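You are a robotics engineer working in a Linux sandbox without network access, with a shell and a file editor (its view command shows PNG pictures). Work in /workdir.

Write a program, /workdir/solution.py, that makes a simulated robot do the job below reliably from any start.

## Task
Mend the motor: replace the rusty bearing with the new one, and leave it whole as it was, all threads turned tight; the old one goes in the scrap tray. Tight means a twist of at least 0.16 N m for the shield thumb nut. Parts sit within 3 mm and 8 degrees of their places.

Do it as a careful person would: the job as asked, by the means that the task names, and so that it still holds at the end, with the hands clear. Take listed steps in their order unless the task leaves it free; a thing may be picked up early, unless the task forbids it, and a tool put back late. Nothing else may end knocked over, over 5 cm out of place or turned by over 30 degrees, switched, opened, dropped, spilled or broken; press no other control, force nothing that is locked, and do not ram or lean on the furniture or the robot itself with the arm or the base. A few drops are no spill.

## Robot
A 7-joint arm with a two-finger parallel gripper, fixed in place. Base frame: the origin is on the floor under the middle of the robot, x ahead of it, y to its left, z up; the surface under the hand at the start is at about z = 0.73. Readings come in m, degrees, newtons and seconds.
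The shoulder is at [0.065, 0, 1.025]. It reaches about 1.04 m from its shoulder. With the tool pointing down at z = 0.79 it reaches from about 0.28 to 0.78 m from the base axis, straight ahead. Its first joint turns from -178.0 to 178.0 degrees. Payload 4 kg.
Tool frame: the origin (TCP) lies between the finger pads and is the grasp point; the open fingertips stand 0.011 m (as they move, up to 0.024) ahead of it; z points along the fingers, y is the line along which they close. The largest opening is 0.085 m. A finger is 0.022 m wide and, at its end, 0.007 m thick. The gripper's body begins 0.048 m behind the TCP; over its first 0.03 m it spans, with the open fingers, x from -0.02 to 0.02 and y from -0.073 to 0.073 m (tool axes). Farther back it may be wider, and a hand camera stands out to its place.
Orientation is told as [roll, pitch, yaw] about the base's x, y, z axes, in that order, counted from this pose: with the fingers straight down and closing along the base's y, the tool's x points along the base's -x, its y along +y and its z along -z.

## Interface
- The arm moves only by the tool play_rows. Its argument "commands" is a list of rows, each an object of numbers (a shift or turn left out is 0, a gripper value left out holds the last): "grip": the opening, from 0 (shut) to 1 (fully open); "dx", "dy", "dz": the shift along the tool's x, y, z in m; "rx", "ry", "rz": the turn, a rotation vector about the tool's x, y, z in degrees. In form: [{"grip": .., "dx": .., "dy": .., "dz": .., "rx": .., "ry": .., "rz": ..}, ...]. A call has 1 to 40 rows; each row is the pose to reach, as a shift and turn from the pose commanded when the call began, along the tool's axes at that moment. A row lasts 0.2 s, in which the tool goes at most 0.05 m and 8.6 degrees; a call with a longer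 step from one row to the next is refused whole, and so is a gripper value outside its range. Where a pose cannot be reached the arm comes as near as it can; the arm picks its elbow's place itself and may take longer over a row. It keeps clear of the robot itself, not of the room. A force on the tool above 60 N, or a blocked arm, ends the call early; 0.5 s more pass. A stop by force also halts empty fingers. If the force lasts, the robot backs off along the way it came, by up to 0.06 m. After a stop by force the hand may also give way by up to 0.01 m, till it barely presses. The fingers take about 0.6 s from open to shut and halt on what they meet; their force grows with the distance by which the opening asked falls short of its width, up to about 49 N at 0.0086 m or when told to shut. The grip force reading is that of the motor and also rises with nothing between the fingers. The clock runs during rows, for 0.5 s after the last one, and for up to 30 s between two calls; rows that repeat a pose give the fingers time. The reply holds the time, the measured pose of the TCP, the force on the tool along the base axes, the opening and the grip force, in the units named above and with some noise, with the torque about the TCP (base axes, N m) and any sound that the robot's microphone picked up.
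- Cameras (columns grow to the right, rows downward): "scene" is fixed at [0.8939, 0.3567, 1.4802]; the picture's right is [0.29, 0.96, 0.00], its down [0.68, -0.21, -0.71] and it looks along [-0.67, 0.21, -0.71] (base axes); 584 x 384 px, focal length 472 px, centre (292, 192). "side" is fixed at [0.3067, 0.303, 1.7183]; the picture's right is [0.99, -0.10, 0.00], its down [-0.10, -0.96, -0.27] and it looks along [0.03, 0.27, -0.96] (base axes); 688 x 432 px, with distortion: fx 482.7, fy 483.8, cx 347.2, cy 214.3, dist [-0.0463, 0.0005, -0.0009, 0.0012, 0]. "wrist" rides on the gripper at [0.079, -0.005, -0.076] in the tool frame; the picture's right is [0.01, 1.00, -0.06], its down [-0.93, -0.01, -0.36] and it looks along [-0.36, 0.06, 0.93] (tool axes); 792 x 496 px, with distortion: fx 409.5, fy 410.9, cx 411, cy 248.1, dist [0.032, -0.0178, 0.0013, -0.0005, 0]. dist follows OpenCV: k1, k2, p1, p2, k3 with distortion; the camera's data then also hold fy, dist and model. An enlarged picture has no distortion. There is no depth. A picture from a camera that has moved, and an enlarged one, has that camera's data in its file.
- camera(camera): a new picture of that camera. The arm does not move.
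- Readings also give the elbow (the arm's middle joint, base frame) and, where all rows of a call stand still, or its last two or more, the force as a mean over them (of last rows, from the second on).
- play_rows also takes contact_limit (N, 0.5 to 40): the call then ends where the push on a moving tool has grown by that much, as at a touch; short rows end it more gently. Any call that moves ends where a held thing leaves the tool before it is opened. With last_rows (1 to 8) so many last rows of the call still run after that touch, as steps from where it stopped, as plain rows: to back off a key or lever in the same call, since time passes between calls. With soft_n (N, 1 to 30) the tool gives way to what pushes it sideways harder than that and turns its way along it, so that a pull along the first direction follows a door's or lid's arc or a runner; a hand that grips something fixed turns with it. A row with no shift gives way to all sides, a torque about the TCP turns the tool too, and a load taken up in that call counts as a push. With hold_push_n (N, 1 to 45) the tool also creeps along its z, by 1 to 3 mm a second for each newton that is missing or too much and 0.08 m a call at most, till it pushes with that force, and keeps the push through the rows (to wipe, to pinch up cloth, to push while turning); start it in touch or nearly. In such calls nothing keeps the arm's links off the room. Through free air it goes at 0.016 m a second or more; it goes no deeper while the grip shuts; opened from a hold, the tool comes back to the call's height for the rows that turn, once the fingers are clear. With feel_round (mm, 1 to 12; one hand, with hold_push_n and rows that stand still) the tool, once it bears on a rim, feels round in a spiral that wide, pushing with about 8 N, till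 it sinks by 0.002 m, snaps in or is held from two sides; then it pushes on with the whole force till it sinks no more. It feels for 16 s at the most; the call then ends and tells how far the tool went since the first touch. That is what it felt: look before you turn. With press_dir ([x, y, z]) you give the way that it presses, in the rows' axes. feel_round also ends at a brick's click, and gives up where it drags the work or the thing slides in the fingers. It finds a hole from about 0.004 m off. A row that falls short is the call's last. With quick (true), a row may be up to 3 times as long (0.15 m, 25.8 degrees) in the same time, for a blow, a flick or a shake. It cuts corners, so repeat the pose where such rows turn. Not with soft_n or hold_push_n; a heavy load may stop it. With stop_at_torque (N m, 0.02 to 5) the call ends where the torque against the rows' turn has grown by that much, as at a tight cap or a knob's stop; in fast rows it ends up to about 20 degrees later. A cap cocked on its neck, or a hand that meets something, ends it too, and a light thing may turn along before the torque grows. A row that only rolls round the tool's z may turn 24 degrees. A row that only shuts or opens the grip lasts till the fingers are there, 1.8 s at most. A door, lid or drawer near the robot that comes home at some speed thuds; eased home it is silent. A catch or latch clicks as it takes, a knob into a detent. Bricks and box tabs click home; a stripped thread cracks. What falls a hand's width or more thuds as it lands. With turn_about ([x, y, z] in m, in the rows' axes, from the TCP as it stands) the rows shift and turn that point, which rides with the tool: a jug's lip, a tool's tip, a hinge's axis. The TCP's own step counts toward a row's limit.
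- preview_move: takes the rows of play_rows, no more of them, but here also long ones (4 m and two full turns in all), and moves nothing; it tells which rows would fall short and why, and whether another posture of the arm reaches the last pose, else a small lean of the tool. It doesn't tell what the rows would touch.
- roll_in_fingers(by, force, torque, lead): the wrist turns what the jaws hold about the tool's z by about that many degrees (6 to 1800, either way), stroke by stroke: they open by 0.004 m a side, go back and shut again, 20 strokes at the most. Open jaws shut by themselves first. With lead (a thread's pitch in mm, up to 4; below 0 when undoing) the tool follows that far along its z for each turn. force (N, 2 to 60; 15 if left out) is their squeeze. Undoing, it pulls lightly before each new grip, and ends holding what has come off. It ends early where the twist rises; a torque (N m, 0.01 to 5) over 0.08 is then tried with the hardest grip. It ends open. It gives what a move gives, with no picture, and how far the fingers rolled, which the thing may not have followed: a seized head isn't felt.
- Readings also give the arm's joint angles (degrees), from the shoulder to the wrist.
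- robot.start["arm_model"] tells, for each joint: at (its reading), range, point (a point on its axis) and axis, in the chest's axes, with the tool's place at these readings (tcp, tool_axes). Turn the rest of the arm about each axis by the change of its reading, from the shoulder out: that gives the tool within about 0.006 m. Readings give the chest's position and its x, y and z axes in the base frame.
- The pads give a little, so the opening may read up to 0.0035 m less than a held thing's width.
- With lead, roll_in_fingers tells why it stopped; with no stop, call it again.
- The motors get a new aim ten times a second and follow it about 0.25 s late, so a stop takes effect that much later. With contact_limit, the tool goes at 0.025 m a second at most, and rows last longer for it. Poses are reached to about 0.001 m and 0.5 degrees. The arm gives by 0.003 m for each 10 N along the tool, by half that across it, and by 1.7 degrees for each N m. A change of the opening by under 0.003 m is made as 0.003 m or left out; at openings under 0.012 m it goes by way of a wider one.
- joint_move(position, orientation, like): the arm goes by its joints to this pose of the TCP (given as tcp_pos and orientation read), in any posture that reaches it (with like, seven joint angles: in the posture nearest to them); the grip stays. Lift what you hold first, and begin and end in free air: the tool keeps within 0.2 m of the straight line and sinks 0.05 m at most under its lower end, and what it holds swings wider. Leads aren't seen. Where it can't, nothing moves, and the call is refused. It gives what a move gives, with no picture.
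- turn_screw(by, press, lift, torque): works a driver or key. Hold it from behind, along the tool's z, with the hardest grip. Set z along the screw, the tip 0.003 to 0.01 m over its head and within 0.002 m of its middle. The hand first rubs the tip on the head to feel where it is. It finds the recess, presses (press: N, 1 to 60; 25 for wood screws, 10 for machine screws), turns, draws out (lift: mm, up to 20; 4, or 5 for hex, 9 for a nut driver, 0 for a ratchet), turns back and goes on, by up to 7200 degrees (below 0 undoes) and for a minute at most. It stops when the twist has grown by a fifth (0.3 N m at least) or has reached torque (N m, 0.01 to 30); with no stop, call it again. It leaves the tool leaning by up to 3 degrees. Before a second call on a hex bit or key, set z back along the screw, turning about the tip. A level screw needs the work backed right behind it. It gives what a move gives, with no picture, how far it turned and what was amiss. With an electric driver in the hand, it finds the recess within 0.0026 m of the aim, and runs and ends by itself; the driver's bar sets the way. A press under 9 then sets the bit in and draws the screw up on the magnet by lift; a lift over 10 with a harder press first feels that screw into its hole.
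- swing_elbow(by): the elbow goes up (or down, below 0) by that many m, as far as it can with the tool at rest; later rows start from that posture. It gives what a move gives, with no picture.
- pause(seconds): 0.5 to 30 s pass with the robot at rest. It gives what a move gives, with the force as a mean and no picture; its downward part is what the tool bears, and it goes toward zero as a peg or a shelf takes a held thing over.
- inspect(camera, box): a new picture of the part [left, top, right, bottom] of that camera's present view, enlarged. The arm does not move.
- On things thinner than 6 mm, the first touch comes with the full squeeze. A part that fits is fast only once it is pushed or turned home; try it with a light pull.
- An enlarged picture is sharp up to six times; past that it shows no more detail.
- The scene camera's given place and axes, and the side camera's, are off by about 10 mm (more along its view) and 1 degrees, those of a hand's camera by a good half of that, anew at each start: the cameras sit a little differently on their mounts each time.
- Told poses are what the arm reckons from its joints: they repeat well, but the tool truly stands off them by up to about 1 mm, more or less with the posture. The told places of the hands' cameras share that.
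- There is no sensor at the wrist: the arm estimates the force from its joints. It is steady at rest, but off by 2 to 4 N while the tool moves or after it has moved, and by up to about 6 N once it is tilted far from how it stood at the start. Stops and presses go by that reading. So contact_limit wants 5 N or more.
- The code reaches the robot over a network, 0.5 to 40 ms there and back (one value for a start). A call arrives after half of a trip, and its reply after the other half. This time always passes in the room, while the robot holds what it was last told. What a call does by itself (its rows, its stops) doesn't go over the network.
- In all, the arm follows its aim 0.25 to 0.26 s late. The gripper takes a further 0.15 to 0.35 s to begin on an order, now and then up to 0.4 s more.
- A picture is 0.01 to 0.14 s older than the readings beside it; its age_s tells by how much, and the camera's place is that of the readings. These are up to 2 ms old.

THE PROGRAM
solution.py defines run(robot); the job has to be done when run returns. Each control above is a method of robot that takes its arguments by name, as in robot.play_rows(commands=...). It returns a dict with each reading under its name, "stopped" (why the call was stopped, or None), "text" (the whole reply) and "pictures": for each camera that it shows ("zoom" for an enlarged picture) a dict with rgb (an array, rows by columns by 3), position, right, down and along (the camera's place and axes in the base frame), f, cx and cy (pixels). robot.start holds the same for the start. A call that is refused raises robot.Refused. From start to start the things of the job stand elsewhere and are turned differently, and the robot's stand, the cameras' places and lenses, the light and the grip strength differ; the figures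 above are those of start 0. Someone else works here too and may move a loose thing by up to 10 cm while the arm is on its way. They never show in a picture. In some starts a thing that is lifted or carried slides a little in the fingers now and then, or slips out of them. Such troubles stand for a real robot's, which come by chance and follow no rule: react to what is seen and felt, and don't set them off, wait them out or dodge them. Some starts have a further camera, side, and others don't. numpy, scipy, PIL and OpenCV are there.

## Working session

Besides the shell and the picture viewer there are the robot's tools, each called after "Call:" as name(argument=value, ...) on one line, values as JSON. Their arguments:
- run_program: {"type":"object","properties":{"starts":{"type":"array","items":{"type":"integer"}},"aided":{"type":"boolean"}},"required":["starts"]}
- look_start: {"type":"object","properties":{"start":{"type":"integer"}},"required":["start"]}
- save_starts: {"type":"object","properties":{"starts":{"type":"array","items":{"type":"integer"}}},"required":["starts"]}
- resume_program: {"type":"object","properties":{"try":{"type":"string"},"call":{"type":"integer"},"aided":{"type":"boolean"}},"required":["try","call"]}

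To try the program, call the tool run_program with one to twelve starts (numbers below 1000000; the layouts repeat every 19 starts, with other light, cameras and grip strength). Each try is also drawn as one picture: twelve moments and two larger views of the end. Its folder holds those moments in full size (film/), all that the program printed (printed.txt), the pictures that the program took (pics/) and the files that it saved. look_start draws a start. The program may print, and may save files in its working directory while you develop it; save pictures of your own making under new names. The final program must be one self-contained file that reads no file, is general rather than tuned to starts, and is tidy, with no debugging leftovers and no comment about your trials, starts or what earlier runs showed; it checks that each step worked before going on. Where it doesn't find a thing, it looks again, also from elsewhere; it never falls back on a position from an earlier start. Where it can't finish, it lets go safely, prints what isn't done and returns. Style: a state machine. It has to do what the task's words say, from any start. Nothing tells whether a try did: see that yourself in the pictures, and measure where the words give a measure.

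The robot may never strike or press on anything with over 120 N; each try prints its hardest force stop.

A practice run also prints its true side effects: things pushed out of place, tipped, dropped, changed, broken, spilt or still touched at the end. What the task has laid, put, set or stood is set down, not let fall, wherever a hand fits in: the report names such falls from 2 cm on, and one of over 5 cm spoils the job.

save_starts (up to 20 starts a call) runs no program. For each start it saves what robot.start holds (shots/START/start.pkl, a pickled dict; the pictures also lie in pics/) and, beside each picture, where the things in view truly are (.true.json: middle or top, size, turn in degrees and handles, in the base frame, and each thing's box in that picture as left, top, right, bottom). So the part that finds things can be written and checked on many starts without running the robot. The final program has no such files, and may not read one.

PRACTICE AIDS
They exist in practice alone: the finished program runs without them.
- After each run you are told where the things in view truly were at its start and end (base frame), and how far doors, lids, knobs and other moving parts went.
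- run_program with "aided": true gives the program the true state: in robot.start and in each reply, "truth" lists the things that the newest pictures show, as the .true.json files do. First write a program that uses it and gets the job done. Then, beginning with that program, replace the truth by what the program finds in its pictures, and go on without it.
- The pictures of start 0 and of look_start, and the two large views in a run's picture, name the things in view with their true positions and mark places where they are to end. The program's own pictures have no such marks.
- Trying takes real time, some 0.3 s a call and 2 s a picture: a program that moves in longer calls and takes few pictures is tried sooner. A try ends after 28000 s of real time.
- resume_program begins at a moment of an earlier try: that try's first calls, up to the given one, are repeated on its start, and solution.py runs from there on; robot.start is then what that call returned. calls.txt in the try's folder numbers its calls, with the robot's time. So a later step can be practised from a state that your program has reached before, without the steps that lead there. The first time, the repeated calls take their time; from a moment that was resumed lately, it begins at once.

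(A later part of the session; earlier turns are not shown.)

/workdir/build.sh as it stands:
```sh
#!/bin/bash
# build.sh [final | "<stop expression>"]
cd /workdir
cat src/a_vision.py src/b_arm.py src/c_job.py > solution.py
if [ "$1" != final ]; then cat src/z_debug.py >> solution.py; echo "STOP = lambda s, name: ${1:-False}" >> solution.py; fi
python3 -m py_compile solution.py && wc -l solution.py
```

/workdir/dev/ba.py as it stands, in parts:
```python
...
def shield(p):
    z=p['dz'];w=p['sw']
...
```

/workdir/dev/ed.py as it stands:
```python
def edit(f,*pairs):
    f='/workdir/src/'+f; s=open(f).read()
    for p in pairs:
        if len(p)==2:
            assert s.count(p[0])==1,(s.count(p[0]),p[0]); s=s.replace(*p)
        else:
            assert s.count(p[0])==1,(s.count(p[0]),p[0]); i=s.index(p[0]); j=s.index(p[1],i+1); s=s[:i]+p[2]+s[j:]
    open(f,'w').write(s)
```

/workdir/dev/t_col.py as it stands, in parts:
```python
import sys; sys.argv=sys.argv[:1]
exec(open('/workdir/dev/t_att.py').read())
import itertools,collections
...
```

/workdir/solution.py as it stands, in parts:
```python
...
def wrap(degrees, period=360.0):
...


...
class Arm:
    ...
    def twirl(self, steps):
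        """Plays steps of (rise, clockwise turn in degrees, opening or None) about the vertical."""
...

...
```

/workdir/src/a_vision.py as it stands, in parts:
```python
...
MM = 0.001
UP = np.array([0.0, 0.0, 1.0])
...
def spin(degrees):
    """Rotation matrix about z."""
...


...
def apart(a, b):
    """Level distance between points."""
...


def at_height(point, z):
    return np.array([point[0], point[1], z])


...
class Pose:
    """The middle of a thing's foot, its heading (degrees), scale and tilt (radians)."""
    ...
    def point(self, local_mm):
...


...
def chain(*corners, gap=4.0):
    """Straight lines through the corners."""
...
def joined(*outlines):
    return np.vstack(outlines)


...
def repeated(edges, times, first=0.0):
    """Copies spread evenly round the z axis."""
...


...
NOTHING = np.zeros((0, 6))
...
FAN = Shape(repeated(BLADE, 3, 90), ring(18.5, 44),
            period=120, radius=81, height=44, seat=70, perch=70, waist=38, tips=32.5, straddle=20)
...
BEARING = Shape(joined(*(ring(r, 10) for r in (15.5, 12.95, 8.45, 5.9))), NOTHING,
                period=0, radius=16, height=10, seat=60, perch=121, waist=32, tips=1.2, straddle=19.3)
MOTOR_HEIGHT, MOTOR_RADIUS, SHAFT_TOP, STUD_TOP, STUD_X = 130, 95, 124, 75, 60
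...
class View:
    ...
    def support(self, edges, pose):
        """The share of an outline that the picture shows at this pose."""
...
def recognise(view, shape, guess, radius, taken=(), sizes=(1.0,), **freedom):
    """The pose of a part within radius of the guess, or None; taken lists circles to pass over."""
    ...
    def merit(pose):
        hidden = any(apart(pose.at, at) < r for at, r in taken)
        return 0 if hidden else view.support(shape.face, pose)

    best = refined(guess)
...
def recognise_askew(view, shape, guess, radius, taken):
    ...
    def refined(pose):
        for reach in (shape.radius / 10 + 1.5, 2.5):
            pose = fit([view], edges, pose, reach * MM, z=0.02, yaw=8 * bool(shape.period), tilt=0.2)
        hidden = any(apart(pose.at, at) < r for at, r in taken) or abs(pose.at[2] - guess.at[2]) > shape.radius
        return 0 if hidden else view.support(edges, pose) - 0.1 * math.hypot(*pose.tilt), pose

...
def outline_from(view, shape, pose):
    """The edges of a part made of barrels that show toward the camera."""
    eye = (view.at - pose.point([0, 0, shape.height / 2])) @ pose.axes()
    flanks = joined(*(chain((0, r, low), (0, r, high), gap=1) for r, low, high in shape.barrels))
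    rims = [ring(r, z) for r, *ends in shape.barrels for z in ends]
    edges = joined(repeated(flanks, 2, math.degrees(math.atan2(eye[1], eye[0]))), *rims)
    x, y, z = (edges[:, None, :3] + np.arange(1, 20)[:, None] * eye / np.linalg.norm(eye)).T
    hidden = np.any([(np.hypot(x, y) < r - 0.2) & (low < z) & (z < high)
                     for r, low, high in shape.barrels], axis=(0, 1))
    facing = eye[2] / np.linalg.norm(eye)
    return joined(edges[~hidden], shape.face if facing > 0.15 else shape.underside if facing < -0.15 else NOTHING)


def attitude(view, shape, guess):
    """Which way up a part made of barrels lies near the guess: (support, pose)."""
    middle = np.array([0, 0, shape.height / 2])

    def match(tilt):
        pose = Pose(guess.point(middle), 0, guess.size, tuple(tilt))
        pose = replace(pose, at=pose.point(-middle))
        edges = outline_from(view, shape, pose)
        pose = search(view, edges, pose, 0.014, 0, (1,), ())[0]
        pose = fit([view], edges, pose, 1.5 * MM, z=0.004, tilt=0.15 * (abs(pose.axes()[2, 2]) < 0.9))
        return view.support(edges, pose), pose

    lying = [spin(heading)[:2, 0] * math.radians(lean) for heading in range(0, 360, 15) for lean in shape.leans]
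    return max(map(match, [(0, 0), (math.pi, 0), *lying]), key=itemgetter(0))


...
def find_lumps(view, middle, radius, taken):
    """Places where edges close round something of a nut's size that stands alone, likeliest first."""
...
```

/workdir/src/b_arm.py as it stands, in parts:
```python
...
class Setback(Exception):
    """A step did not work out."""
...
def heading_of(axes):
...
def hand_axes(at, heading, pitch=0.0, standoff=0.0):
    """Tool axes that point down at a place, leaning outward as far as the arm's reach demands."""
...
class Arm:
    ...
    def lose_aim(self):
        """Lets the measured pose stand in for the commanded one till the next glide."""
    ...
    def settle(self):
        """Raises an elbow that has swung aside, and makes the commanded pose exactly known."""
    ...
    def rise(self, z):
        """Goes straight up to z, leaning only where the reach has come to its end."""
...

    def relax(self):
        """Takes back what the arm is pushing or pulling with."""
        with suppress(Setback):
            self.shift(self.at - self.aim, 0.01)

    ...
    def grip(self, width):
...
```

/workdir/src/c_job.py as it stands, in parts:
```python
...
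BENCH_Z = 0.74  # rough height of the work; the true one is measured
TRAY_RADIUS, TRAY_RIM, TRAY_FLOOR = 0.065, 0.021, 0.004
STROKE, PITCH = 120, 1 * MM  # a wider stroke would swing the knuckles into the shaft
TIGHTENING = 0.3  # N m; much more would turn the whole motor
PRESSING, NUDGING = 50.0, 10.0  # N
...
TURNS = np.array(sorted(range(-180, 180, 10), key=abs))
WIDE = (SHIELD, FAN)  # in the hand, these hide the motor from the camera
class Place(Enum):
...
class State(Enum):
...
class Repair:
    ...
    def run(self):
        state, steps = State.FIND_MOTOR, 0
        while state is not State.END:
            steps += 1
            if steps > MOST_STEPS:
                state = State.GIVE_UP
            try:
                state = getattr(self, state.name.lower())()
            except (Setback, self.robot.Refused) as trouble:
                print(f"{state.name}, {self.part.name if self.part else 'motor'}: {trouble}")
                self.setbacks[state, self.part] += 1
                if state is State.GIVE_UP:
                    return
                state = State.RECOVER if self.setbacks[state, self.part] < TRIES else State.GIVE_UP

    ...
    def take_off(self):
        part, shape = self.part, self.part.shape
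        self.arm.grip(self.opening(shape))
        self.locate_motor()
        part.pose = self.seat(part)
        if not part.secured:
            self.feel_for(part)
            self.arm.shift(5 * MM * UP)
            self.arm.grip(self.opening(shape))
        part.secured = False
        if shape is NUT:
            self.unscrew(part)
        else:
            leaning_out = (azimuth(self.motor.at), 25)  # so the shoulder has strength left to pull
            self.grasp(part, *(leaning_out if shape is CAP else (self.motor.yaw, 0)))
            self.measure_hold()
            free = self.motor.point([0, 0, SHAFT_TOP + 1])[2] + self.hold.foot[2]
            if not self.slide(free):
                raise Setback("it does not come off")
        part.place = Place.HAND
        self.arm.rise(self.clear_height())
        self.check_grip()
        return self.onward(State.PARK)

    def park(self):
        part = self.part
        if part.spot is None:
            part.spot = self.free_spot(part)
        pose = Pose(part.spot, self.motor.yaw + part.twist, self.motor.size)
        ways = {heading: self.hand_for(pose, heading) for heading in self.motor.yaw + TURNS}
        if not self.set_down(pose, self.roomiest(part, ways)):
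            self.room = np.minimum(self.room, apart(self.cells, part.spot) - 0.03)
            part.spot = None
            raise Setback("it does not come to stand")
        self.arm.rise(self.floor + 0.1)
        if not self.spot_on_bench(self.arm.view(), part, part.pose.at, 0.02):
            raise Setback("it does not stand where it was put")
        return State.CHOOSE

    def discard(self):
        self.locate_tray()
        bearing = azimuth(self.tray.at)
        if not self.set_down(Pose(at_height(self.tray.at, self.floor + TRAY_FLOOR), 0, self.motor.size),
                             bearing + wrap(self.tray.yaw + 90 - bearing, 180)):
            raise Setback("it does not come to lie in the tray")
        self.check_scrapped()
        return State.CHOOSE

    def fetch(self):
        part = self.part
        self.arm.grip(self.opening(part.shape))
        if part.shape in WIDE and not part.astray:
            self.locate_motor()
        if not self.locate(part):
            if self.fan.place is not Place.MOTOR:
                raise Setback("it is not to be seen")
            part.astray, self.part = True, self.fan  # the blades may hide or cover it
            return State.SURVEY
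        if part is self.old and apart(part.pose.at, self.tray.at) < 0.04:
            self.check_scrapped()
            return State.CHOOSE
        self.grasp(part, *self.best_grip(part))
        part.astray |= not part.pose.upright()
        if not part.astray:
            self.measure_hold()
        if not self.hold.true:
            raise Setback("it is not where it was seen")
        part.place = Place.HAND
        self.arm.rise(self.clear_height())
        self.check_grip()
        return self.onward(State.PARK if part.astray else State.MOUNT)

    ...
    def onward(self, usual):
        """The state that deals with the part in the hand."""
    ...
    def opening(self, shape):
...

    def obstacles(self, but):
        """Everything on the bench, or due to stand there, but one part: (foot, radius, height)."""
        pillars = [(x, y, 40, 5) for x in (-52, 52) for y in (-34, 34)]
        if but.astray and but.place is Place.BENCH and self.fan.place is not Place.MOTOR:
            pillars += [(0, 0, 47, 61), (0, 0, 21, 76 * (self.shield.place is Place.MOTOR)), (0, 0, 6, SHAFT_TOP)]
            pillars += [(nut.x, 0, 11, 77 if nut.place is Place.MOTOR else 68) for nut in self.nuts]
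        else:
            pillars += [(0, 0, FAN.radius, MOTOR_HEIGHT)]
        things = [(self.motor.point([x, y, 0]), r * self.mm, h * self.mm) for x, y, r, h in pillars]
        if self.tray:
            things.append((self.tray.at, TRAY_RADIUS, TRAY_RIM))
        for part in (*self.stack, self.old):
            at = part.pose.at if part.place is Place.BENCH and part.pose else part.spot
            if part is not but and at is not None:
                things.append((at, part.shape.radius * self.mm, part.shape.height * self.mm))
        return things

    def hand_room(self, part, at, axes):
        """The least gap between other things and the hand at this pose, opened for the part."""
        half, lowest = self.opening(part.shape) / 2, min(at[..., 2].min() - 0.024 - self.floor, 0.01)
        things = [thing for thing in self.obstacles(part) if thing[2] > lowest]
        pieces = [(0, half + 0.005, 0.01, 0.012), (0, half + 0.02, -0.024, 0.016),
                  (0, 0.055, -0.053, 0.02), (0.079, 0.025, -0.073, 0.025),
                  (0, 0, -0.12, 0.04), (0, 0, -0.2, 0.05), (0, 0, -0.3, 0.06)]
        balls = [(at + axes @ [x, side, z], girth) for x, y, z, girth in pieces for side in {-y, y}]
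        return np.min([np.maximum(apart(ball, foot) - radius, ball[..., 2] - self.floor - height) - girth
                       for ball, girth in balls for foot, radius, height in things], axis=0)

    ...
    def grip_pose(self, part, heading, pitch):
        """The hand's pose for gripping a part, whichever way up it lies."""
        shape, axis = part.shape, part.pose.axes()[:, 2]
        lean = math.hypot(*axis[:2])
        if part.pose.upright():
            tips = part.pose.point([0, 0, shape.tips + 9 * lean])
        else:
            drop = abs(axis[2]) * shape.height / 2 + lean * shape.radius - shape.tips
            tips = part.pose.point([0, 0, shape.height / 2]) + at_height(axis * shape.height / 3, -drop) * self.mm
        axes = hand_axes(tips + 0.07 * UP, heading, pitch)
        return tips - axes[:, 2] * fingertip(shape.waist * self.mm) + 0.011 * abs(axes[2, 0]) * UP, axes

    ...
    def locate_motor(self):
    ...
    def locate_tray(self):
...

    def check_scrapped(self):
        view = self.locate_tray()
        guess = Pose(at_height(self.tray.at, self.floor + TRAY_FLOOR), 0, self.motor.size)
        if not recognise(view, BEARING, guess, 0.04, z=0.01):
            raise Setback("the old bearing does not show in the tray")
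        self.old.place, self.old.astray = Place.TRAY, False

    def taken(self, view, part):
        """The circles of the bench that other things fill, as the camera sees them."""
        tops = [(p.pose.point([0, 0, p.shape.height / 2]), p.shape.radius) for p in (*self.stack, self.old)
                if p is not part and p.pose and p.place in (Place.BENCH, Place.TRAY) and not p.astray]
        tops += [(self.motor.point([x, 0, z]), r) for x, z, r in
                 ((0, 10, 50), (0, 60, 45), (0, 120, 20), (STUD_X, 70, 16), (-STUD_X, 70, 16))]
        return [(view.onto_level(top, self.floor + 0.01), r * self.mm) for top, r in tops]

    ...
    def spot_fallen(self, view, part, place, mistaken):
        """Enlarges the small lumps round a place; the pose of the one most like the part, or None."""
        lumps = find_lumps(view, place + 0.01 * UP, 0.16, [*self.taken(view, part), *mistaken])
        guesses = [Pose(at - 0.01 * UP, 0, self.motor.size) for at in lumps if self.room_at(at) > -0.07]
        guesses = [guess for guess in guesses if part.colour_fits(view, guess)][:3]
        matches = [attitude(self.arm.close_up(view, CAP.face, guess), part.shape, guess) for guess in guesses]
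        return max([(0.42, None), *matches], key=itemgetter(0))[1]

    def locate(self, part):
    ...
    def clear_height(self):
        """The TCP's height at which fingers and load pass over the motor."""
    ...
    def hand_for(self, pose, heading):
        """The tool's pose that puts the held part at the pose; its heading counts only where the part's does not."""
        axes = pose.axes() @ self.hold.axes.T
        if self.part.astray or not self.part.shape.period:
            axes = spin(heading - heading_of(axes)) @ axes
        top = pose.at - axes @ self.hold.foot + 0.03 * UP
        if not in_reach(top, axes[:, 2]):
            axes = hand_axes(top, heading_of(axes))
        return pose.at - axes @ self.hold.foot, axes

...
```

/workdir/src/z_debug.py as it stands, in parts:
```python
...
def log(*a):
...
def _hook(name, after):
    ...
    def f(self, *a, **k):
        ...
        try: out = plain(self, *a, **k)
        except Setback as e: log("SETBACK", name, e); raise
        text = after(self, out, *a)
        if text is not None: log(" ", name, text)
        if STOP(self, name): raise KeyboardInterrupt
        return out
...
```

```bash
cd /workdir && cp -r src dev/src_run029 && cat > /tmp/e1.py <<'E'
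import sys; sys.path.insert(0,'/workdir/dev')
from ed import edit
edit('b_arm.py',
('''    def relax(self):''','''    def get_clear(self, z):
        """Rises to z after a mishap, by way of another posture where this one does not allow it."""
        try:
            self.rise(z)
        except Setback:
            self.aim = at_height(self.at, z + 0.05)
            self.aim_axes = hand_axes(self.aim, heading_of(self.axes))
            self.settle()
            self.lose_aim()

    def relax(self):'''))
edit('a_vision.py',
('''    return joined(edges[~hidden], shape.face if facing > 0.15 else shape.underside if facing < -0.15 else NOTHING)
''','''    end = shape.face if facing > 0.15 else shape.underside if facing < -0.15 else NOTHING
    return joined(edges[~hidden], end)
'''),
('''    lying = [spin(heading)[:2, 0] * math.radians(lean) for heading in range(0, 360, 15) for lean in shape.leans]
''','''    lying = [spin(heading)[:2, 0] * lean for heading in range(0, 360, 15) for lean in np.radians(shape.leans)]
'''))
edit('c_job.py',
('''TRAY_RADIUS, TRAY_RIM, TRAY_FLOOR = 0.065, 0.021, 0.004
''','''TRAY_RADIUS, TRAY_RIM, TRAY_FLOOR = 0.065, 0.021, 0.004
TRAY_WALLS = repeated(chain((48, -38.5, 0), (48, 38.5, 0), (-48, 38.5, 0), gap=8), 2)[:, :3]  # mm
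'''),
('''            except (Setback, self.robot.Refused) as trouble:''','''            except (Setback, self.robot.Refused, ValueError, LookupError) as trouble:'''),
('''        ways = {heading: self.hand_for(pose, heading) for heading in self.motor.yaw + TURNS}
''','''        headings = self.motor.yaw + 70 * max(self.setbacks[State.PARK, part] - 1, 0) + TURNS
        ways = {heading: self.hand_for(pose, heading) for heading in headings}
'''),
('''            raise Setback("it does not come to lie in the tray")
        self.check_scrapped()
''','''            raise Setback("it does not come to lie in the tray")
        if not self.is_scrapped():
            raise Setback("it does not show in the tray")
'''),
('''        if part.shape in WIDE and not part.astray:
            self.locate_motor()
''','''        if part is self.old and self.is_scrapped():
            return State.CHOOSE
        if part.shape in WIDE and not part.astray:
            self.locate_motor()
'''),
('''        if part is self.old and apart(part.pose.at, self.tray.at) < 0.04:
            self.check_scrapped()
            return State.CHOOSE
''',''),
('''        self.check_scrapped()
        self.locate_motor()
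''','''        if not self.is_scrapped():
            raise Setback("the rusty bearing does not show in the tray")
        self.locate_motor()
'''),
('''            arm.rise(self.clear_height())
            return self.onward(State.PARK)
        self.hold = None
        arm.grip(self.opening(part.shape))
        arm.rise(self.clear_height())
''','''            arm.get_clear(self.clear_height())
            return self.onward(State.PARK)
        self.hold = None
        arm.grip(self.opening(part.shape))
        arm.get_clear(self.clear_height())
'''),
('''    def obstacles(self, but):''','''    def hand_room(''','''    def obstacles(self, but):
        """Everything on the bench, or due to stand there, but one part: (foot, radius, height).

        For a part that has fallen among them, motor and tray are given more exactly.
        """
        exact = but.astray and but.place is Place.BENCH
        pillars = [(x, y, 40, 5) for x in (-52, 52) for y in (-34, 34)]
        if exact and self.fan.place is not Place.MOTOR:
            pillars += [(0, 0, 47, 61), (0, 0, 6, SHAFT_TOP)]
            pillars += [(0, 0, 21, 76)] * (self.shield.place is Place.MOTOR)
            pillars += [(nut.x, 0, 11, 77 if nut.place is Place.MOTOR else 68) for nut in self.nuts]
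        else:
            pillars += [(0, 0, FAN.radius, MOTOR_HEIGHT)]
        things = [(self.motor.point([x, y, 0]), r * self.mm, h * self.mm) for x, y, r, h in pillars]
        if self.tray and exact:
            things += [(at, 4 * MM, TRAY_RIM) for at in self.tray.point(TRAY_WALLS)]
        elif self.tray:
            things.append((self.tray.at, TRAY_RADIUS, TRAY_RIM))
        for part in (*self.stack, self.old):
            at = part.pose.at if part.place in (Place.BENCH, Place.TRAY) and part.pose else part.spot
            if part is not but and at is not None:
                things.append((at, part.shape.radius * self.mm, part.shape.height * self.mm))
        return things

'''),
('''    def check_scrapped(self):''','''    def taken(''','''    def is_scrapped(self):
        """Looks whether the old bearing lies in the tray, and notes it."""
        view = self.locate_tray()
        guess = Pose(at_height(self.tray.at, self.floor + TRAY_FLOOR), 0, self.motor.size)
        pose = recognise(view, BEARING, guess, 0.045, z=0.01)
        if pose:
            self.old.place, self.old.pose, self.old.astray = Place.TRAY, pose, False
        return bool(pose)

'''),
('''        lumps = find_lumps(view, place + 0.01 * UP, 0.16, [*self.taken(view, part), *mistaken])
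''','''        taken = [*self.taken(view, part), *mistaken]
        lumps = find_lumps(view, place + 0.01 * UP, 0.16, taken)
'''),
('''        return max([(0.42, None), *matches], key=itemgetter(0))[1]
''','''        matches = [(support, pose) for support, pose in matches
                   if not covered(pose.point([0, 0, part.shape.height / 2]), taken)]
        return max([(0.42, None), *matches], key=itemgetter(0))[1]
'''),
('''            tips = part.pose.point([0, 0, shape.height / 2]) + at_height(axis * shape.height / 3, -drop) * self.mm
''','''            middle = part.pose.point([0, 0, shape.height / 2])
            tips = middle + at_height(axis * shape.height / 3, -drop) * self.mm
'''),
('''        """The tool's pose that puts the held part at the pose; its heading counts only where the part's does not."""''',
 '''        """The tool's pose that puts the held part at the pose, with this heading if the part's is free."""'''),
)
edit('a_vision.py',
('''def at_height(point, z):''','''def covered(point, circles):
    return any(apart(point, middle) < radius for middle, radius in circles)


def at_height(point, z):'''),
('''        hidden = any(apart(pose.at, at) < r for at, r in taken)
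        return 0 if hidden else view.support(shape.face, pose)
''','''        return 0 if covered(pose.at, taken) else view.support(shape.face, pose)
'''),
('''        hidden = any(apart(pose.at, at) < r for at, r in taken) or abs(pose.at[2] - guess.at[2]) > shape.radius
''','''        hidden = covered(pose.at, taken) or abs(pose.at[2] - guess.at[2]) > shape.radius
'''))
edit('z_debug.py',
('''        except Setback as e: log("SETBACK", name, e); raise
''','''        except Setback as e: log("SETBACK", name, e); raise
        except Exception: log("CRASH", name, traceback.format_exc()[-900:]); raise
'''))
E
python3 /tmp/e1.py && ./build.sh final && awk 'length>110' solution.py; grep -n "check_scrapped" solution.py; ./build.sh
```

```text
1547 solution.py
            headings = self.motor.yaw + wrap(part.pose.yaw - part.twist - self.motor.yaw, shape.period) + TURNS
                arm.twirl([(lead * (i + 1) / 8, 20 * n, None) for i, n in enumerate((1, 2, 1, 0, -1, -2, -1, 0))])
            reply = self.robot.roll_in_fingers(by=STROKE - 10, force=force, torque=TIGHTENING, lead=PITCH / MM)
1607 solution.py
```

```bash
cd /workdir && cat > /tmp/e2.py <<'E'
import sys; sys.path.insert(0,'/workdir/dev')
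from ed import edit
edit('c_job.py',
('''            headings = self.motor.yaw + wrap(part.pose.yaw - part.twist - self.motor.yaw, shape.period) + TURNS
''','''            turned = wrap(part.pose.yaw - part.twist - self.motor.yaw, shape.period)
            headings = self.motor.yaw + turned + TURNS
'''),
('''                arm.twirl([(lead * (i + 1) / 8, 20 * n, None) for i, n in enumerate((1, 2, 1, 0, -1, -2, -1, 0))])
''','''                swings = (20, 40, 20, 0, -20, -40, -20, 0)
                arm.twirl([(lead * i / len(swings), swing, None) for i, swing in enumerate(swings, 1)])
'''),
('''            reply = self.robot.roll_in_fingers(by=STROKE - 10, force=force, torque=TIGHTENING, lead=PITCH / MM)
''','''            reply = self.robot.roll_in_fingers(by=STROKE - 10, force=force, torque=TIGHTENING,
                                               lead=PITCH / MM)
'''))
E
python3 /tmp/e2.py && ./build.sh final && awk 'length>110' solution.py; ./build.sh
```

```text
1550 solution.py
1610 solution.py
```

Call:
run_program(starts=[200,201,202,203,204,205,206,207,208,209,210,211])

```text
start 200: the program ran to its end; ended at 1313 s after 797 calls; force stops 0; side effects: none; picture: runs/030_start200/film.png
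truly, at the start (base frame, m): new bearing middle [0.191, -0.61, 0.753], turned -105.0 degrees; motor end shield middle [0.321, -0.492, 0.812], turned -105.0 degrees; motor fan middle [0.327, -0.493, 0.837], turned -105.0 degrees; shield thumb nut middle [0.307, -0.547, 0.816], turned -153.0 degrees; shaft cap middle [0.321, -0.492, 0.866], turned -105.0 degrees; motor scrap top [0.162, -0.722, 0.752], turned -105.0 degrees; fan motor middle [0.321, -0.492, 0.808], turned -105.0 degrees; motor job board middle [0.312, -0.489, 0.743], turned -105.0 degrees; scrap tray middle [0.162, -0.722, 0.759], turned -105.0 degrees
truly, at the end (base frame, m): new bearing middle [0.321, -0.492, 0.811], turned -150.0 degrees; motor end shield middle [0.32, -0.492, 0.812], turned -104.0 degrees; motor fan middle [0.327, -0.493, 0.837], turned -104.0 degrees; shield thumb nut middle [0.335, -0.436, 0.815], turned -70.0 degrees; shield thumb nut middle [0.306, -0.547, 0.815], turned -97.0 degrees; shaft cap middle [0.32, -0.492, 0.866], turned -97.0 degrees; rusty bearing middle [0.159, -0.724, 0.757], turned -9.0 degrees; motor scrap top [0.162, -0.722, 0.752], turned -105.0 degrees; fan motor middle [0.32, -0.492, 0.808], turned -104.0 degrees; motor job board middle [0.312, -0.489, 0.743], turned -105.0 degrees; motor leaflet middle [0.621, -0.541, 0.87], turned -113.0 degrees; scrap tray middle [0.162, -0.722, 0.759], turned -105.0 degrees
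FETCH, shield: stopped in row 4: the held thing left the tool; the commanded pose is now the measured one
MOUNT, shield: it has slid in the fingers
MOUNT, fan: it has slid in the fingers
The motor is mended.
sim 1313.2 real 2341 calls 797 pics 160

start 201: the program ran to its end; ended at 1080 s after 616 calls; force stops 0; side effects: none; picture: runs/030_start201/film.png
truly, at the start (base frame, m): new bearing middle [0.486, 0.473, 0.753], turned 10.0 degrees; motor end shield middle [0.323, 0.543, 0.814], turned 10.0 degrees; motor fan middle [0.321, 0.549, 0.84], turned 10.0 degrees; shield thumb nut middle [0.264, 0.532, 0.818], turned 113.0 degrees; shield thumb nut middle [0.381, 0.553, 0.817], turned -142.0 degrees; shaft cap middle [0.323, 0.543, 0.869], turned 10.0 degrees; motor scrap top [0.6, 0.494, 0.752], turned 10.0 degrees; blue shirt middle [-0.184, 0.637, 0.785], its own corners (two of the hem, then the upper outer ends) [[-0.093, 0.662, 0.744], [-0.191, 0.616, 0.743], [-0.128, 0.778, 0.753], [-0.105, 0.591, 0.742]], the middle of its top edge [-0.298, 0.649, 0.746], 12% lying open; washing basket middle [-0.196, 0.658, 0.78], turned 100.0 degrees
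truly, at the end (base frame, m): new bearing middle [0.323, 0.544, 0.813], turned 13.0 degrees; motor end shield middle [0.323, 0.544, 0.814], turned 10.0 degrees; motor fan middle [0.322, 0.55, 0.84], turned 10.0 degrees; shield thumb nut middle [0.264, 0.533, 0.817], turned -8.0 degrees; shield thumb nut middle [0.381, 0.554, 0.817], turned -19.0 degrees; shaft cap middle [0.323, 0.543, 0.869], turned 42.0 degrees; rusty bearing middle [0.601, 0.494, 0.757], turned 95.0 degrees; motor scrap top [0.601, 0.494, 0.752], turned 10.0 degrees; fan motor middle [0.323, 0.543, 0.81], turned 10.0 degrees; motor job board middle [0.325, 0.534, 0.743], turned 10.0 degrees; motor leaflet middle [0.2, 0.817, 0.87], turned 12.0 degrees; scrap tray middle [0.601, 0.494, 0.76], turned 10.0 degrees
The motor is mended.
sim 1080.4 real 1870 calls 616 pics 119

start 202: the program ran to its end; ended at 1207 s after 683 calls; force stops 0; side effects: none; picture: runs/030_start202/film.png
truly, at the start (base frame, m): new bearing middle [0.428, 0.496, 0.751], turned 7.0 degrees; motor end shield middle [0.258, 0.576, 0.813], turned 7.0 degrees; motor fan middle [0.257, 0.582, 0.839], turned 7.0 degrees; shield thumb nut middle [0.319, 0.583, 0.817], turned 59.0 degrees; shaft cap middle [0.258, 0.576, 0.87], turned 7.0 degrees; motor scrap top [0.562, 0.509, 0.75], turned -161.0 degrees; fan motor middle [0.258, 0.576, 0.809], turned 7.0 degrees; motor job board middle [0.259, 0.566, 0.74], turned 7.0 degrees
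truly, at the end (base frame, m): new bearing middle [0.258, 0.577, 0.812], turned 6.0 degrees; motor end shield middle [0.258, 0.578, 0.813], turned 7.0 degrees; motor fan middle [0.258, 0.584, 0.839], turned 7.0 degrees; shield thumb nut middle [0.198, 0.57, 0.816], turned 178.0 degrees; shield thumb nut middle [0.319, 0.584, 0.816], turned 59.0 degrees; shaft cap middle [0.258, 0.577, 0.87], turned 107.0 degrees; rusty bearing middle [0.564, 0.51, 0.755], turned 109.0 degrees; motor scrap top [0.562, 0.51, 0.75], turned -161.0 degrees; fan motor middle [0.258, 0.577, 0.809], turned 7.0 degrees; motor job board middle [0.259, 0.567, 0.74], turned 7.0 degrees; motor leaflet middle [0.295, 0.913, 0.867], turned 5.0 degrees; scrap tray middle [0.562, 0.51, 0.756], turned -161.0 degrees
The motor is mended.
sim 1206.7 real 2136 calls 683 pics 114

start 203: the program ran to its end; ended at 1098 s after 605 calls; force stops 0; side effects: none; picture: runs/030_start203/film.png
truly, at the start (base frame, m): new bearing middle [0.553, 0.296, 0.748], turned -15.0 degrees; motor end shield middle [0.428, 0.431, 0.813], turned -15.0 degrees; motor fan middle [0.43, 0.437, 0.841], turned -15.0 degrees; shield thumb nut middle [0.49, 0.415, 0.817], turned 35.0 degrees; shaft cap middle [0.428, 0.431, 0.872], turned -15.0 degrees; motor scrap top [0.67, 0.265, 0.747], turned -15.0 degrees
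truly, at the end (base frame, m): new bearing middle [0.428, 0.431, 0.812], turned -14.0 degrees; motor end shield middle [0.428, 0.431, 0.813], turned -15.0 degrees; motor fan middle [0.429, 0.438, 0.841], turned -14.0 degrees; shield thumb nut middle [0.366, 0.447, 0.816], turned 120.0 degrees; shield thumb nut middle [0.489, 0.414, 0.816], turned 179.0 degrees; shaft cap middle [0.427, 0.43, 0.872], turned 89.0 degrees; rusty bearing middle [0.672, 0.265, 0.752], turned 75.0 degrees; motor scrap top [0.671, 0.265, 0.747], turned -15.0 degrees; fan motor middle [0.427, 0.43, 0.809], turned -15.0 degrees; motor job board middle [0.426, 0.421, 0.737], turned -15.0 degrees; motor leaflet middle [0.605, 0.722, 0.864], turned -22.0 degrees; scrap tray middle [0.671, 0.265, 0.754], turned -15.0 degrees
The motor is mended.
sim 1097.5 real 1979 calls 605 pics 119

start 204: the program ran to its end; ended at 1181 s after 665 calls; force stops 0; side effects: none; picture: runs/030_start204/film.png
truly, at the start (base frame, m): new bearing middle [0.323, 0.554, 0.736], turned 10.0 degrees; motor end shield middle [0.151, 0.619, 0.793], turned 10.0 degrees; motor fan middle [0.15, 0.625, 0.817], turned 10.0 degrees; shield thumb nut middle [0.096, 0.61, 0.798], turned 15.0 degrees; shield thumb nut middle [0.206, 0.629, 0.797], turned 10.0 degrees; shaft cap middle [0.151, 0.619, 0.845], turned 10.0 degrees; motor scrap top [0.442, 0.564, 0.736], turned -169.0 degrees; fan motor middle [0.151, 0.619, 0.789], turned 10.0 degrees; motor job board middle [0.152, 0.61, 0.726], turned 10.0 degrees
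truly, at the end (base frame, m): new bearing middle [0.151, 0.619, 0.792], turned -50.0 degrees; motor end shield middle [0.15, 0.619, 0.793], turned 10.0 degrees; motor fan middle [0.15, 0.625, 0.817], turned 10.0 degrees; shield thumb nut middle [0.095, 0.61, 0.796], turned -96.0 degrees; shield thumb nut middle [0.206, 0.629, 0.796], turned -100.0 degrees; shaft cap middle [0.151, 0.619, 0.845], turned -2.0 degrees; rusty bearing middle [0.443, 0.565, 0.741], turned 101.0 degrees; motor scrap top [0.442, 0.564, 0.736], turned -169.0 degrees; fan motor middle [0.151, 0.619, 0.789], turned 10.0 degrees; motor job board middle [0.152, 0.61, 0.726], turned 10.0 degrees; motor leaflet middle [0.014, 0.869, 0.853], turned 12.0 degrees; scrap tray middle [0.442, 0.564, 0.743], turned -169.0 degrees
The motor is mended.
sim 1181.2 real 2095 calls 665 pics 121

start 205: the program ran to its end; ended at 1284 s after 779 calls; force stops 0; side effects: none; picture: runs/030_start205/film.png
truly, at the start (base frame, m): new bearing middle [0.52, 0.39, 0.754], turned 3.0 degrees; motor end shield middle [0.363, 0.476, 0.813], turned 3.0 degrees; motor fan middle [0.362, 0.482, 0.838], turned 3.0 degrees; shield thumb nut middle [0.421, 0.479, 0.816], turned 92.0 degrees; shaft cap middle [0.363, 0.476, 0.867], turned 3.0 degrees; motor scrap top [0.638, 0.397, 0.753], turned 3.0 degrees
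truly, at the end (base frame, m): new bearing middle [0.363, 0.475, 0.812], turned 3.0 degrees; motor end shield middle [0.363, 0.476, 0.813], turned 3.0 degrees; motor fan middle [0.363, 0.482, 0.838], turned 3.0 degrees; shield thumb nut middle [0.305, 0.472, 0.816], turned -134.0 degrees; shield thumb nut middle [0.421, 0.479, 0.816], turned -173.0 degrees; shaft cap middle [0.363, 0.475, 0.867], turned 178.0 degrees; rusty bearing middle [0.639, 0.397, 0.758], turned 93.0 degrees; motor scrap top [0.638, 0.397, 0.753], turned 3.0 degrees; fan motor middle [0.363, 0.475, 0.809], turned 3.0 degrees; motor job board middle [0.363, 0.466, 0.743], turned 3.0 degrees; motor leaflet middle [0.387, 0.762, 0.87], turned 2.0 degrees; scrap tray middle [0.638, 0.397, 0.76], turned 3.0 degrees
MOUNT, cap: it does not go on
PARK, cap: it does not come to stand
PARK, cap: it does not come to stand
PARK, cap: it does not come to stand
The motor is mended.
sim 1284.4 real 2374 calls 779 pics 144

start 206: the program ran to its end; ended at 1451 s after 768 calls; force stops 0; side effects: none; picture: runs/030_start206/film.png
truly, at the start (base frame, m): new bearing middle [0.462, 0.351, 0.75], turned -4.0 degrees; motor end shield middle [0.312, 0.455, 0.812], turned -4.0 degrees; motor fan middle [0.313, 0.461, 0.838], turned -4.0 degrees; shield thumb nut middle [0.251, 0.459, 0.817], turned 37.0 degrees; shaft cap middle [0.312, 0.455, 0.869], turned -4.0 degrees; motor scrap top [0.583, 0.342, 0.748], turned 176.0 degrees; fan motor middle [0.312, 0.455, 0.808], turned -4.0 degrees; motor job board middle [0.311, 0.445, 0.739], turned -4.0 degrees; blue shirt middle [-0.156, 0.671, 0.781], its own corners (two of the hem, then the upper outer ends) [[-0.061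, 0.673, 0.74], [-0.167, 0.653, 0.738], [-0.066, 0.794, 0.749], [-0.091, 0.607, 0.738]], the middle of its top edge [-0.264, 0.711, 0.742], 12% lying open; motor leaflet middle [0.315, 0.747, 0.865], turned -3.0 degrees; washing basket middle [-0.162, 0.694, 0.778], turned 86.0 degrees
truly, at the end (base frame, m): new bearing middle [0.312, 0.455, 0.811], turned -34.0 degrees; motor end shield middle [0.312, 0.455, 0.812], turned -5.0 degrees; motor fan middle [0.313, 0.461, 0.838], turned -5.0 degrees; shield thumb nut middle [0.251, 0.459, 0.815], turned 8.0 degrees; shaft cap middle [0.312, 0.455, 0.869], turned 103.0 degrees; rusty bearing middle [0.584, 0.342, 0.753], turned 86.0 degrees; motor scrap top [0.583, 0.342, 0.748], turned 176.0 degrees; fan motor middle [0.312, 0.455, 0.808], turned -5.0 degrees; motor job board middle [0.311, 0.445, 0.739], turned -4.0 degrees; motor leaflet middle [0.315, 0.747, 0.865], turned -3.0 degrees; scrap tray middle [0.583, 0.342, 0.755], turned 176.0 degrees
PARK, fan: stopped in row 6: the held thing left the tool; the commanded pose is now the measured one
FETCH, fan: stopped in row 6: the held thing left the tool; the commanded pose is now the measured one
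The motor is mended.
sim 1451.2 real 2584 calls 768 pics 135

start 207: the program ran to its end; ended at 1330 s after 726 calls; force stops 1, the hardest at 95 N; side effects: none; picture: runs/030_start207/film.png
truly, at the start (base frame, m): new bearing middle [0.492, 0.391, 0.749], turned 4.0 degrees; motor end shield middle [0.332, 0.478, 0.812], turned 4.0 degrees; motor fan middle [0.331, 0.485, 0.839], turned 4.0 degrees; shaft cap middle [0.332, 0.478, 0.869], turned 4.0 degrees; motor scrap top [0.611, 0.4, 0.748], turned 4.0 degrees; fan motor middle [0.332, 0.478, 0.808], turned 4.0 degrees; motor job board middle [0.332, 0.469, 0.738], turned 4.0 degrees; scrap tray middle [0.611, 0.4, 0.756], turned 4.0 degrees
truly, at the end (base frame, m): new bearing middle [0.331, 0.479, 0.811], turned 18.0 degrees; motor end shield middle [0.331, 0.479, 0.812], turned 4.0 degrees; motor fan middle [0.33, 0.485, 0.839], turned 6.0 degrees; shield thumb nut middle [0.269, 0.474, 0.815], turned -14.0 degrees; shaft cap middle [0.331, 0.478, 0.869], turned 0.0 degrees; rusty bearing middle [0.613, 0.399, 0.753], turned 127.0 degrees; motor scrap top [0.611, 0.4, 0.748], turned 4.0 degrees; fan motor middle [0.331, 0.478, 0.808], turned 4.0 degrees; motor job board middle [0.332, 0.469, 0.738], turned 4.0 degrees; scrap tray middle [0.611, 0.4, 0.756], turned 4.0 degrees; motor leaflet middle [0.428, 0.823, 0.865], turned 4.0 degrees
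PARK, fan: stopped in row 11: the force on the tool passed its limit at 95 N (the readings are from after the stop); the commanded pose is now the measured one
DISCARD, rusty bearing: stopped in row 5: the held thing left the tool; the commanded pose is now the measured one
FETCH, first nut: it is not in the fingers
The motor is mended.
sim 1330.1 real 2363 calls 726 pics 130

start 208: the program ran to its end; ended at 1180 s after 668 calls; force stops 0; side effects: none; picture: runs/030_start208/film.png
truly, at the start (base frame, m): new bearing middle [0.286, -0.502, 0.739], turned -97.0 degrees; motor end shield middle [0.398, -0.359, 0.796], turned -97.0 degrees; motor fan middle [0.404, -0.36, 0.82], turned -97.0 degrees; shield thumb nut middle [0.392, -0.414, 0.798], turned -97.0 degrees; shaft cap middle [0.398, -0.359, 0.848], turned -97.0 degrees; motor scrap top [0.272, -0.622, 0.738], turned -97.0 degrees
truly, at the end (base frame, m): new bearing middle [0.399, -0.358, 0.795], turned -101.0 degrees; motor end shield middle [0.399, -0.358, 0.796], turned -97.0 degrees; motor fan middle [0.405, -0.359, 0.82], turned -95.0 degrees; shield thumb nut middle [0.406, -0.303, 0.798], turned -85.0 degrees; shield thumb nut middle [0.391, -0.413, 0.798], turned -100.0 degrees; shaft cap middle [0.399, -0.358, 0.848], turned -95.0 degrees; rusty bearing middle [0.272, -0.626, 0.743], turned 7.0 degrees; motor scrap top [0.272, -0.622, 0.738], turned -97.0 degrees; fan motor middle [0.399, -0.358, 0.792], turned -97.0 degrees; motor job board middle [0.389, -0.358, 0.729], turned -97.0 degrees; motor leaflet middle [0.696, -0.443, 0.856], turned -102.0 degrees; scrap tray middle [0.272, -0.622, 0.745], turned -97.0 degrees
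The motor is mended.
sim 1179.8 real 2073 calls 668 pics 123

start 209: the program ran to its end; ended at 938 s after 642 calls; force stops 0; side effects: none; picture: runs/030_start209/film.png
truly, at the start (base frame, m): new bearing middle [0.418, 0.512, 0.747], turned 9.0 degrees; motor end shield middle [0.254, 0.585, 0.806], turned 9.0 degrees; motor fan middle [0.253, 0.592, 0.831], turned 9.0 degrees; shield thumb nut middle [0.311, 0.595, 0.809], turned -115.0 degrees; shaft cap middle [0.254, 0.585, 0.859], turned 9.0 degrees; motor scrap top [0.533, 0.531, 0.746], turned 9.0 degrees; fan motor middle [0.254, 0.585, 0.802], turned 9.0 degrees; motor job board middle [0.256, 0.576, 0.736], turned 9.0 degrees; scrap tray middle [0.533, 0.531, 0.753], turned 9.0 degrees
truly, at the end (base frame, m): new bearing middle [0.254, 0.585, 0.805], turned 13.0 degrees; motor end shield middle [0.254, 0.585, 0.806], turned 9.0 degrees; motor fan middle [0.106, 0.457, 0.763], turned 14.0 degrees; shield thumb nut middle [0.169, 0.818, 0.741], turned 93.0 degrees; shield thumb nut middle [0.435, 0.598, 0.75], turned 169.0 degrees; shaft cap middle [0.394, 0.572, 0.749], turned 105.0 degrees; rusty bearing middle [0.536, 0.532, 0.751], turned 81.0 degrees; motor scrap top [0.534, 0.531, 0.746], turned 9.0 degrees; fan motor middle [0.254, 0.585, 0.802], turned 9.0 degrees; motor job board middle [0.256, 0.576, 0.736], turned 9.0 degrees; scrap tray middle [0.534, 0.531, 0.753], turned 9.0 degrees
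PARK, shield: stopped in row 6: the held thing left the tool; the commanded pose is now the measured one
MOUNT, first nut: stopped in row 5: the held thing left the tool; the commanded pose is now the measured one
FETCH, first nut: it is not to be seen
FETCH, first nut: it is not to be seen
FETCH, first nut: it is not to be seen
FETCH, first nut: it is not to be seen
FETCH, first nut: it is not to be seen
FETCH, first nut: it is not to be seen
Not done: the first nut is not in place; the second nut is not in place; the fan is not in place; the cap is not in place
sim 938.3 real 1494 calls 642 pics 163

start 210: the program ran to its end; ended at 1282 s after 712 calls; force stops 0; side effects: none; picture: runs/030_start210/film.png
truly, at the start (base frame, m): new bearing middle [0.235, 0.486, 0.745], turned 57.0 degrees; motor end shield middle [0.083, 0.636, 0.819], turned 15.0 degrees; motor fan middle [0.082, 0.643, 0.846], turned 15.0 degrees; shield thumb nut middle [0.024, 0.621, 0.824], turned -38.0 degrees; shield thumb nut middle [0.143, 0.652, 0.822], turned 15.0 degrees; shaft cap middle [0.083, 0.636, 0.876], turned 15.0 degrees; motor scrap top [0.368, 0.616, 0.755], turned 15.0 degrees
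truly, at the end (base frame, m): new bearing middle [0.085, 0.637, 0.818], turned -2.0 degrees; motor end shield middle [0.085, 0.637, 0.819], turned 14.0 degrees; motor fan middle [0.083, 0.643, 0.846], turned 14.0 degrees; shield thumb nut middle [0.025, 0.622, 0.822], turned 82.0 degrees; shield thumb nut middle [0.145, 0.651, 0.822], turned 138.0 degrees; shaft cap middle [0.085, 0.636, 0.876], turned -8.0 degrees; rusty bearing middle [0.369, 0.617, 0.76], turned 105.0 degrees; motor scrap top [0.367, 0.617, 0.755], turned 15.0 degrees; fan motor middle [0.085, 0.636, 0.815], turned 14.0 degrees; motor job board middle [0.085, 0.628, 0.746], turned 15.0 degrees; motor leaflet middle [0.111, 0.932, 0.873], turned 21.0 degrees; scrap tray middle [0.367, 0.617, 0.762], turned 15.0 degrees
MOUNT, new bearing: it does not go on
The motor is mended.
sim 1281.9 real 2198 calls 712 pics 122

start 211: the program ran to its end; ended at 1193 s after 650 calls; force stops 0; side effects: none; picture: runs/030_start211/film.png
truly, at the start (base frame, m): new bearing middle [0.584, 0.349, 0.745], turned -8.0 degrees; motor end shield middle [0.451, 0.468, 0.807], turned -8.0 degrees; motor fan middle [0.452, 0.475, 0.833], turned -8.0 degrees; shield thumb nut middle [0.511, 0.46, 0.81], turned -8.0 degrees; shaft cap middle [0.451, 0.468, 0.863], turned -8.0 degrees; motor scrap top [0.699, 0.332, 0.744], turned -8.0 degrees; fan motor middle [0.451, 0.468, 0.803], turned -8.0 degrees; motor job board middle [0.45, 0.459, 0.734], turned -8.0 degrees
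truly, at the end (base frame, m): new bearing middle [0.452, 0.468, 0.806], turned -8.0 degrees; motor end shield middle [0.452, 0.468, 0.807], turned -8.0 degrees; motor fan middle [0.453, 0.475, 0.833], turned -8.0 degrees; shield thumb nut middle [0.392, 0.477, 0.81], turned -119.0 degrees; shield thumb nut middle [0.512, 0.459, 0.81], turned 173.0 degrees; shaft cap middle [0.452, 0.468, 0.863], turned -17.0 degrees; rusty bearing middle [0.701, 0.332, 0.749], turned 82.0 degrees; motor scrap top [0.7, 0.332, 0.744], turned -8.0 degrees; fan motor middle [0.452, 0.468, 0.803], turned -8.0 degrees; motor job board middle [0.45, 0.459, 0.734], turned -8.0 degrees; motor leaflet middle [0.425, 0.763, 0.861], turned -13.0 degrees; scrap tray middle [0.7, 0.332, 0.751], turned -8.0 degrees
FETCH, first nut: it is not in the fingers
The motor is mended.
sim 1193.0 real 2077 calls 650 pics 120
```

```bash
cd /workdir; grep -n -B22 -A14 "SETBACK park stopped" runs/030_start207/log.txt | cut -c1-190
```

```text
82-  94   97.8 p30      . play_ 8 331.5,477.8,926.4 o -0.1,0.4,-175.5 F 0.1,0.1,-0.7 w 52.2 0.0 j3 4   
83-  95   98.8 p30      . pause 0 331.7,477.9,926.5 o -0.1,0.3,-175.5 F -0.3,-0.1,-1.0 w 52.2 0.1 j3 4   
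84-  97   98.8 p32    locate_motor (331.8,478.4,743.5|4.3|1.0311|0.0,0.0) []
85-  98   99.6 p32      . play_ 1 331.7,477.9,926.6 o -0.1,0.3,-175.5 F -0.2,-0.1,-1.1 w 52.2 0.1 j3 4   
86-  99  102.3 p32      . play_ 11 332.1,478.3,871.0 o -0.1,0.3,-175.5 F -1.8,0.6,0.5 w 52.2 0.0 j3 4   
87- 100  104.1 p32      . play_ 1 331.8,478.5,871.3 o -0.1,0.3,-175.4 F -0.9,-0.1,0.7 w 39.2 41.6 j3 4   
88- 101  105.1 p32      . pause 0 331.8,478.5,871.3 o -0.1,0.3,-175.5 F -1.0,-0.1,0.7 w 39.2 41.8 j3 4   
89- 102  105.1 p33    measure_hold foot -0.3,0.0,55.7  true True []
90- 103  106.1 p33      . play_ 2 331.7,478.3,879.3 o -0.1,0.3,-175.4 F -1.0,0.5,-1.4 w 39.2 40.9 j3 4   
91- 104  107.0 p33      . play_ 2 331.8,478.2,887.2 o -0.1,0.3,-175.5 F -0.7,-0.4,-1.8 w 39.2 41.5 j3 4   
92- 105  107.9 p33      . play_ 2 332.0,478.0,895.4 o -0.1,0.3,-175.5 F -1.4,-0.2,-2.5 w 39.2 42.0 j3 4   
93- 106  108.8 p33      . play_ 2 331.9,478.3,903.7 o -0.1,0.3,-175.5 F -0.3,0.0,-2.4 w 39.2 41.8 j3 4   
94- 107  109.7 p33      . play_ 2 332.0,478.3,912.2 o -0.1,0.3,-175.5 F -0.1,0.1,-1.9 w 39.2 40.9 j3 4   
95- 108  110.6 p33      . play_ 2 332.0,478.4,920.6 o -0.1,0.3,-175.5 F -1.0,-0.4,-1.9 w 39.2 41.5 j3 4   
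96- 109  111.5 p33      . play_ 2 331.9,478.0,928.7 o -0.1,0.3,-175.5 F -0.5,-0.5,-2.0 w 39.2 41.4 j3 4   
97- 110  112.5 p33      . play_ 1 332.3,478.3,959.1 o 0.1,0.1,-175.5 F -1.1,-0.3,-1.0 w 39.2 41.5 j3 4   
98- 110  112.5 p33  STATE park fan 153
99- 111  115.0 p33      . play_ 6 164.2,354.8,958.2 o 0.1,0.1,-175.5 F -1.5,-1.3,-1.7 w 39.2 41.1 j3 0   
100- 112  116.2 p33      . play_ 3 164.2,354.3,858.8 o 0.1,0.1,-175.5 F -0.9,-1.0,-1.7 w 39.2 41.8 j3 0   
101- 113  117.3 p33      . pause 0 164.2,354.5,859.2 o 0.1,0.1,-175.5 F -0.8,-0.8,-1.5 w 39.2 41.9 j3 0   
102- 114  117.3 p34    measure_hold foot -0.3,0.0,55.7  true True []
103- 115  120.1 p34      . play_ 11 163.9,354.3,810.1 o 0.1,0.1,-175.4 F -1.8,-0.8,0.4 w 44.1 0.0 j3 0 stopped in row 11: the force on the tool pass  
104: 115  120.1 p34  SETBACK park stopped in row 11: the force on the tool passed its limit at 95 N (the readings are from after the stop); the commanded pose is now the measured one
105- 115  120.1 p34  STATE recover fan 166
106- 116  122.0 p34      . play_ 1 163.2,354.1,810.7 o 0.1,0.1,-175.4 F -1.1,0.0,0.4 w 39.2 0.5 j3 0   
107- 117  123.7 p34      . play_ 5 163.7,353.7,958.9 o 0.1,0.1,-175.4 F -1.5,0.2,-1.1 w 39.2 0.0 j3 -0   
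108- 117  123.7 p34  STATE park fan 171
109- 118  124.8 p34      . play_ 3 163.3,354.1,859.2 o -0.2,0.0,-175.9 F -0.5,0.4,-0.4 w 39.2 0.1 j3 -1   
110- 119  125.6 p34      . joint 0 163.3,353.8,859.6 o -0.3,0.0,-175.9 F -0.6,0.3,-0.6 w 39.2 0.0 j3 -1   
111- 120  126.6 p34      . pause 0 163.2,353.8,859.6 o -0.3,0.0,-175.9 F -0.5,0.4,-0.5 w 39.2 0.0 j3 -1   
112- 121  126.6 p35    measure_hold foot -0.3,0.0,55.7  true False []
113- 122  129.3 p35      . play_ 11 163.6,354.1,804.9 o -0.2,0.0,-175.9 F 0.7,0.2,-0.3 w 39.2 0.4 j3 -1   
114- 123  131.3 p35      . play_ 11 163.5,353.7,797.5 o -0.2,0.0,-175.9 F -0.1,0.3,1.0 w 39.2 0.2 j3 -0 stopped in row 7: the force on the tool chang  
115- 124  132.4 p35      . play_ 1 163.5,353.7,797.5 o -0.2,0.0,-175.9 F -0.2,0.5,0.1 w 51.1 0.0 j3 -0   
116- 125  133.5 p35      . play_ 2 164.0,354.0,843.8 o -0.3,0.0,-175.9 F 0.1,-0.3,-1.5 w 51.1 0.0 j3 -1   
117- 126  134.5 p35      . pause 0 164.0,354.0,843.5 o -0.2,0.0,-175.9 F 0.0,-0.1,-1.4 w 51.1 0.0 j3 -1   
118- 127  134.5 p36  STATE choose fan 188
```

```bash
cd /workdir && cat dev/rec.py
```

```text
import sys,pickle,glob,re; sys.path[:0]=['/workdir/src','/workdir/dev']
exec(''.join(open('/workdir/src/'+f).read() for f in('a_vision.py','b_arm.py','c_job.py')))
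class Run:
    def __init__(s,name):
        s.d='/workdir/runs/'+name; s.R=pickle.load(open(s.d+'/rec.pkl','rb')); s.log=open(s.d+'/log.txt').read().split('\n')
        files=sorted((f for f in glob.glob(s.d+'/pics/*.png') if not f.split('/')[-1].startswith('000')),key=lambda f:int(f.split('/')[-1].split('_')[0]))
        s.P=[None]; last=s.R[0][2]
        for n,k,r in s.R[1:]:
            if isinstance(r,str): continue
            if n not in('camera','inspect'): last=r
            for p in r['pictures'].values(): s.P.append((p,files[len(s.P)-1] if len(s.P)<=len(files) else None,last))
        l=[x for x in s.log if ' err ' in x]
        s.err=np.array(eval(l[-1].split(' err ')[1].split()[0]))/1000 if l else np.zeros(6)
        s.motor=s.pose(l[-1]) if l else None
    def pose(s,line):
        a=re.search(r'\(([-\d.,]+)\|([-\d.]+)\|([-\d.]+)\|',line); return Pose(np.array(eval(a[1]))/1000,float(a[2]),float(a[3]))
    def pic(s,i): p,f,_=s.P[i]; return {**p,'rgb':cv2.imread(f)[:,:,::-1].copy()}
    def view(s,i): return View(s.pic(i),s.err)
    def tool(s,i):
        l=s.P[i][2]; return np.array(l['tcp_pos']),Rotation.from_euler('xyz',l['orientation'],degrees=True).as_matrix()@ZERO_ORIENTATION
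    def lines(s,key):
        part=state=None
        for x in s.log:
            m=re.search(r'STATE (\w+) (.*) \d+$',x)
            if m: state,part=m[1],m[2]
            elif key in x and ' . ' not in x and 'SETBACK' not in x: yield int(re.search(r' p(\d+)',x)[1]),state,part,x
SH={'cap':CAP,'fan':FAN,'first nut':NUT,'second nut':NUT,'shield':SHIELD,'rusty bearing':BEARING,'new bearing':BEARING}
def draw(v,items,w=440,text=''):
    im=v.rgb.astype(np.uint8).copy()
    for e,p,c in items:
        for u in v.project(p.point(e[:,:3])): cv2.circle(im,tuple(np.clip(u*16,-1e5,1e5).astype(int)),28,c,-1,cv2.LINE_AA,4)
    im=cv2.resize(im,(w,w*496//792),interpolation=cv2.INTER_AREA); cv2.putText(im,text,(4,14),0,.45,(255,255,0),1); return im
def sheet(ims,cols):
    ims=ims+[ims[0]*0]*(-len(ims)%cols); cv2.imwrite('/tmp/m.png',np.vstack([np.hstack(ims[i:i+cols]) for i in range(0,len(ims),cols)])[:,:,::-1])
class Replay:
    class Refused(Exception): pass
    def __init__(s,run): s.run=run; s.i=1; s.p=1; s.start=run.R[0][2]
    def __getattr__(s,name):
        def call(**k):
            n,_,r=s.run.R[s.i]; s.i+=1
            assert n==name,(n,name,s.i)
            if isinstance(r,str): raise s.Refused(r)
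            r=dict(r); pics={}
            for c in r['pictures']: pics[c]=s.run.pic(s.p); s.p+=1
            r['pictures']=pics; return r
        return call
```

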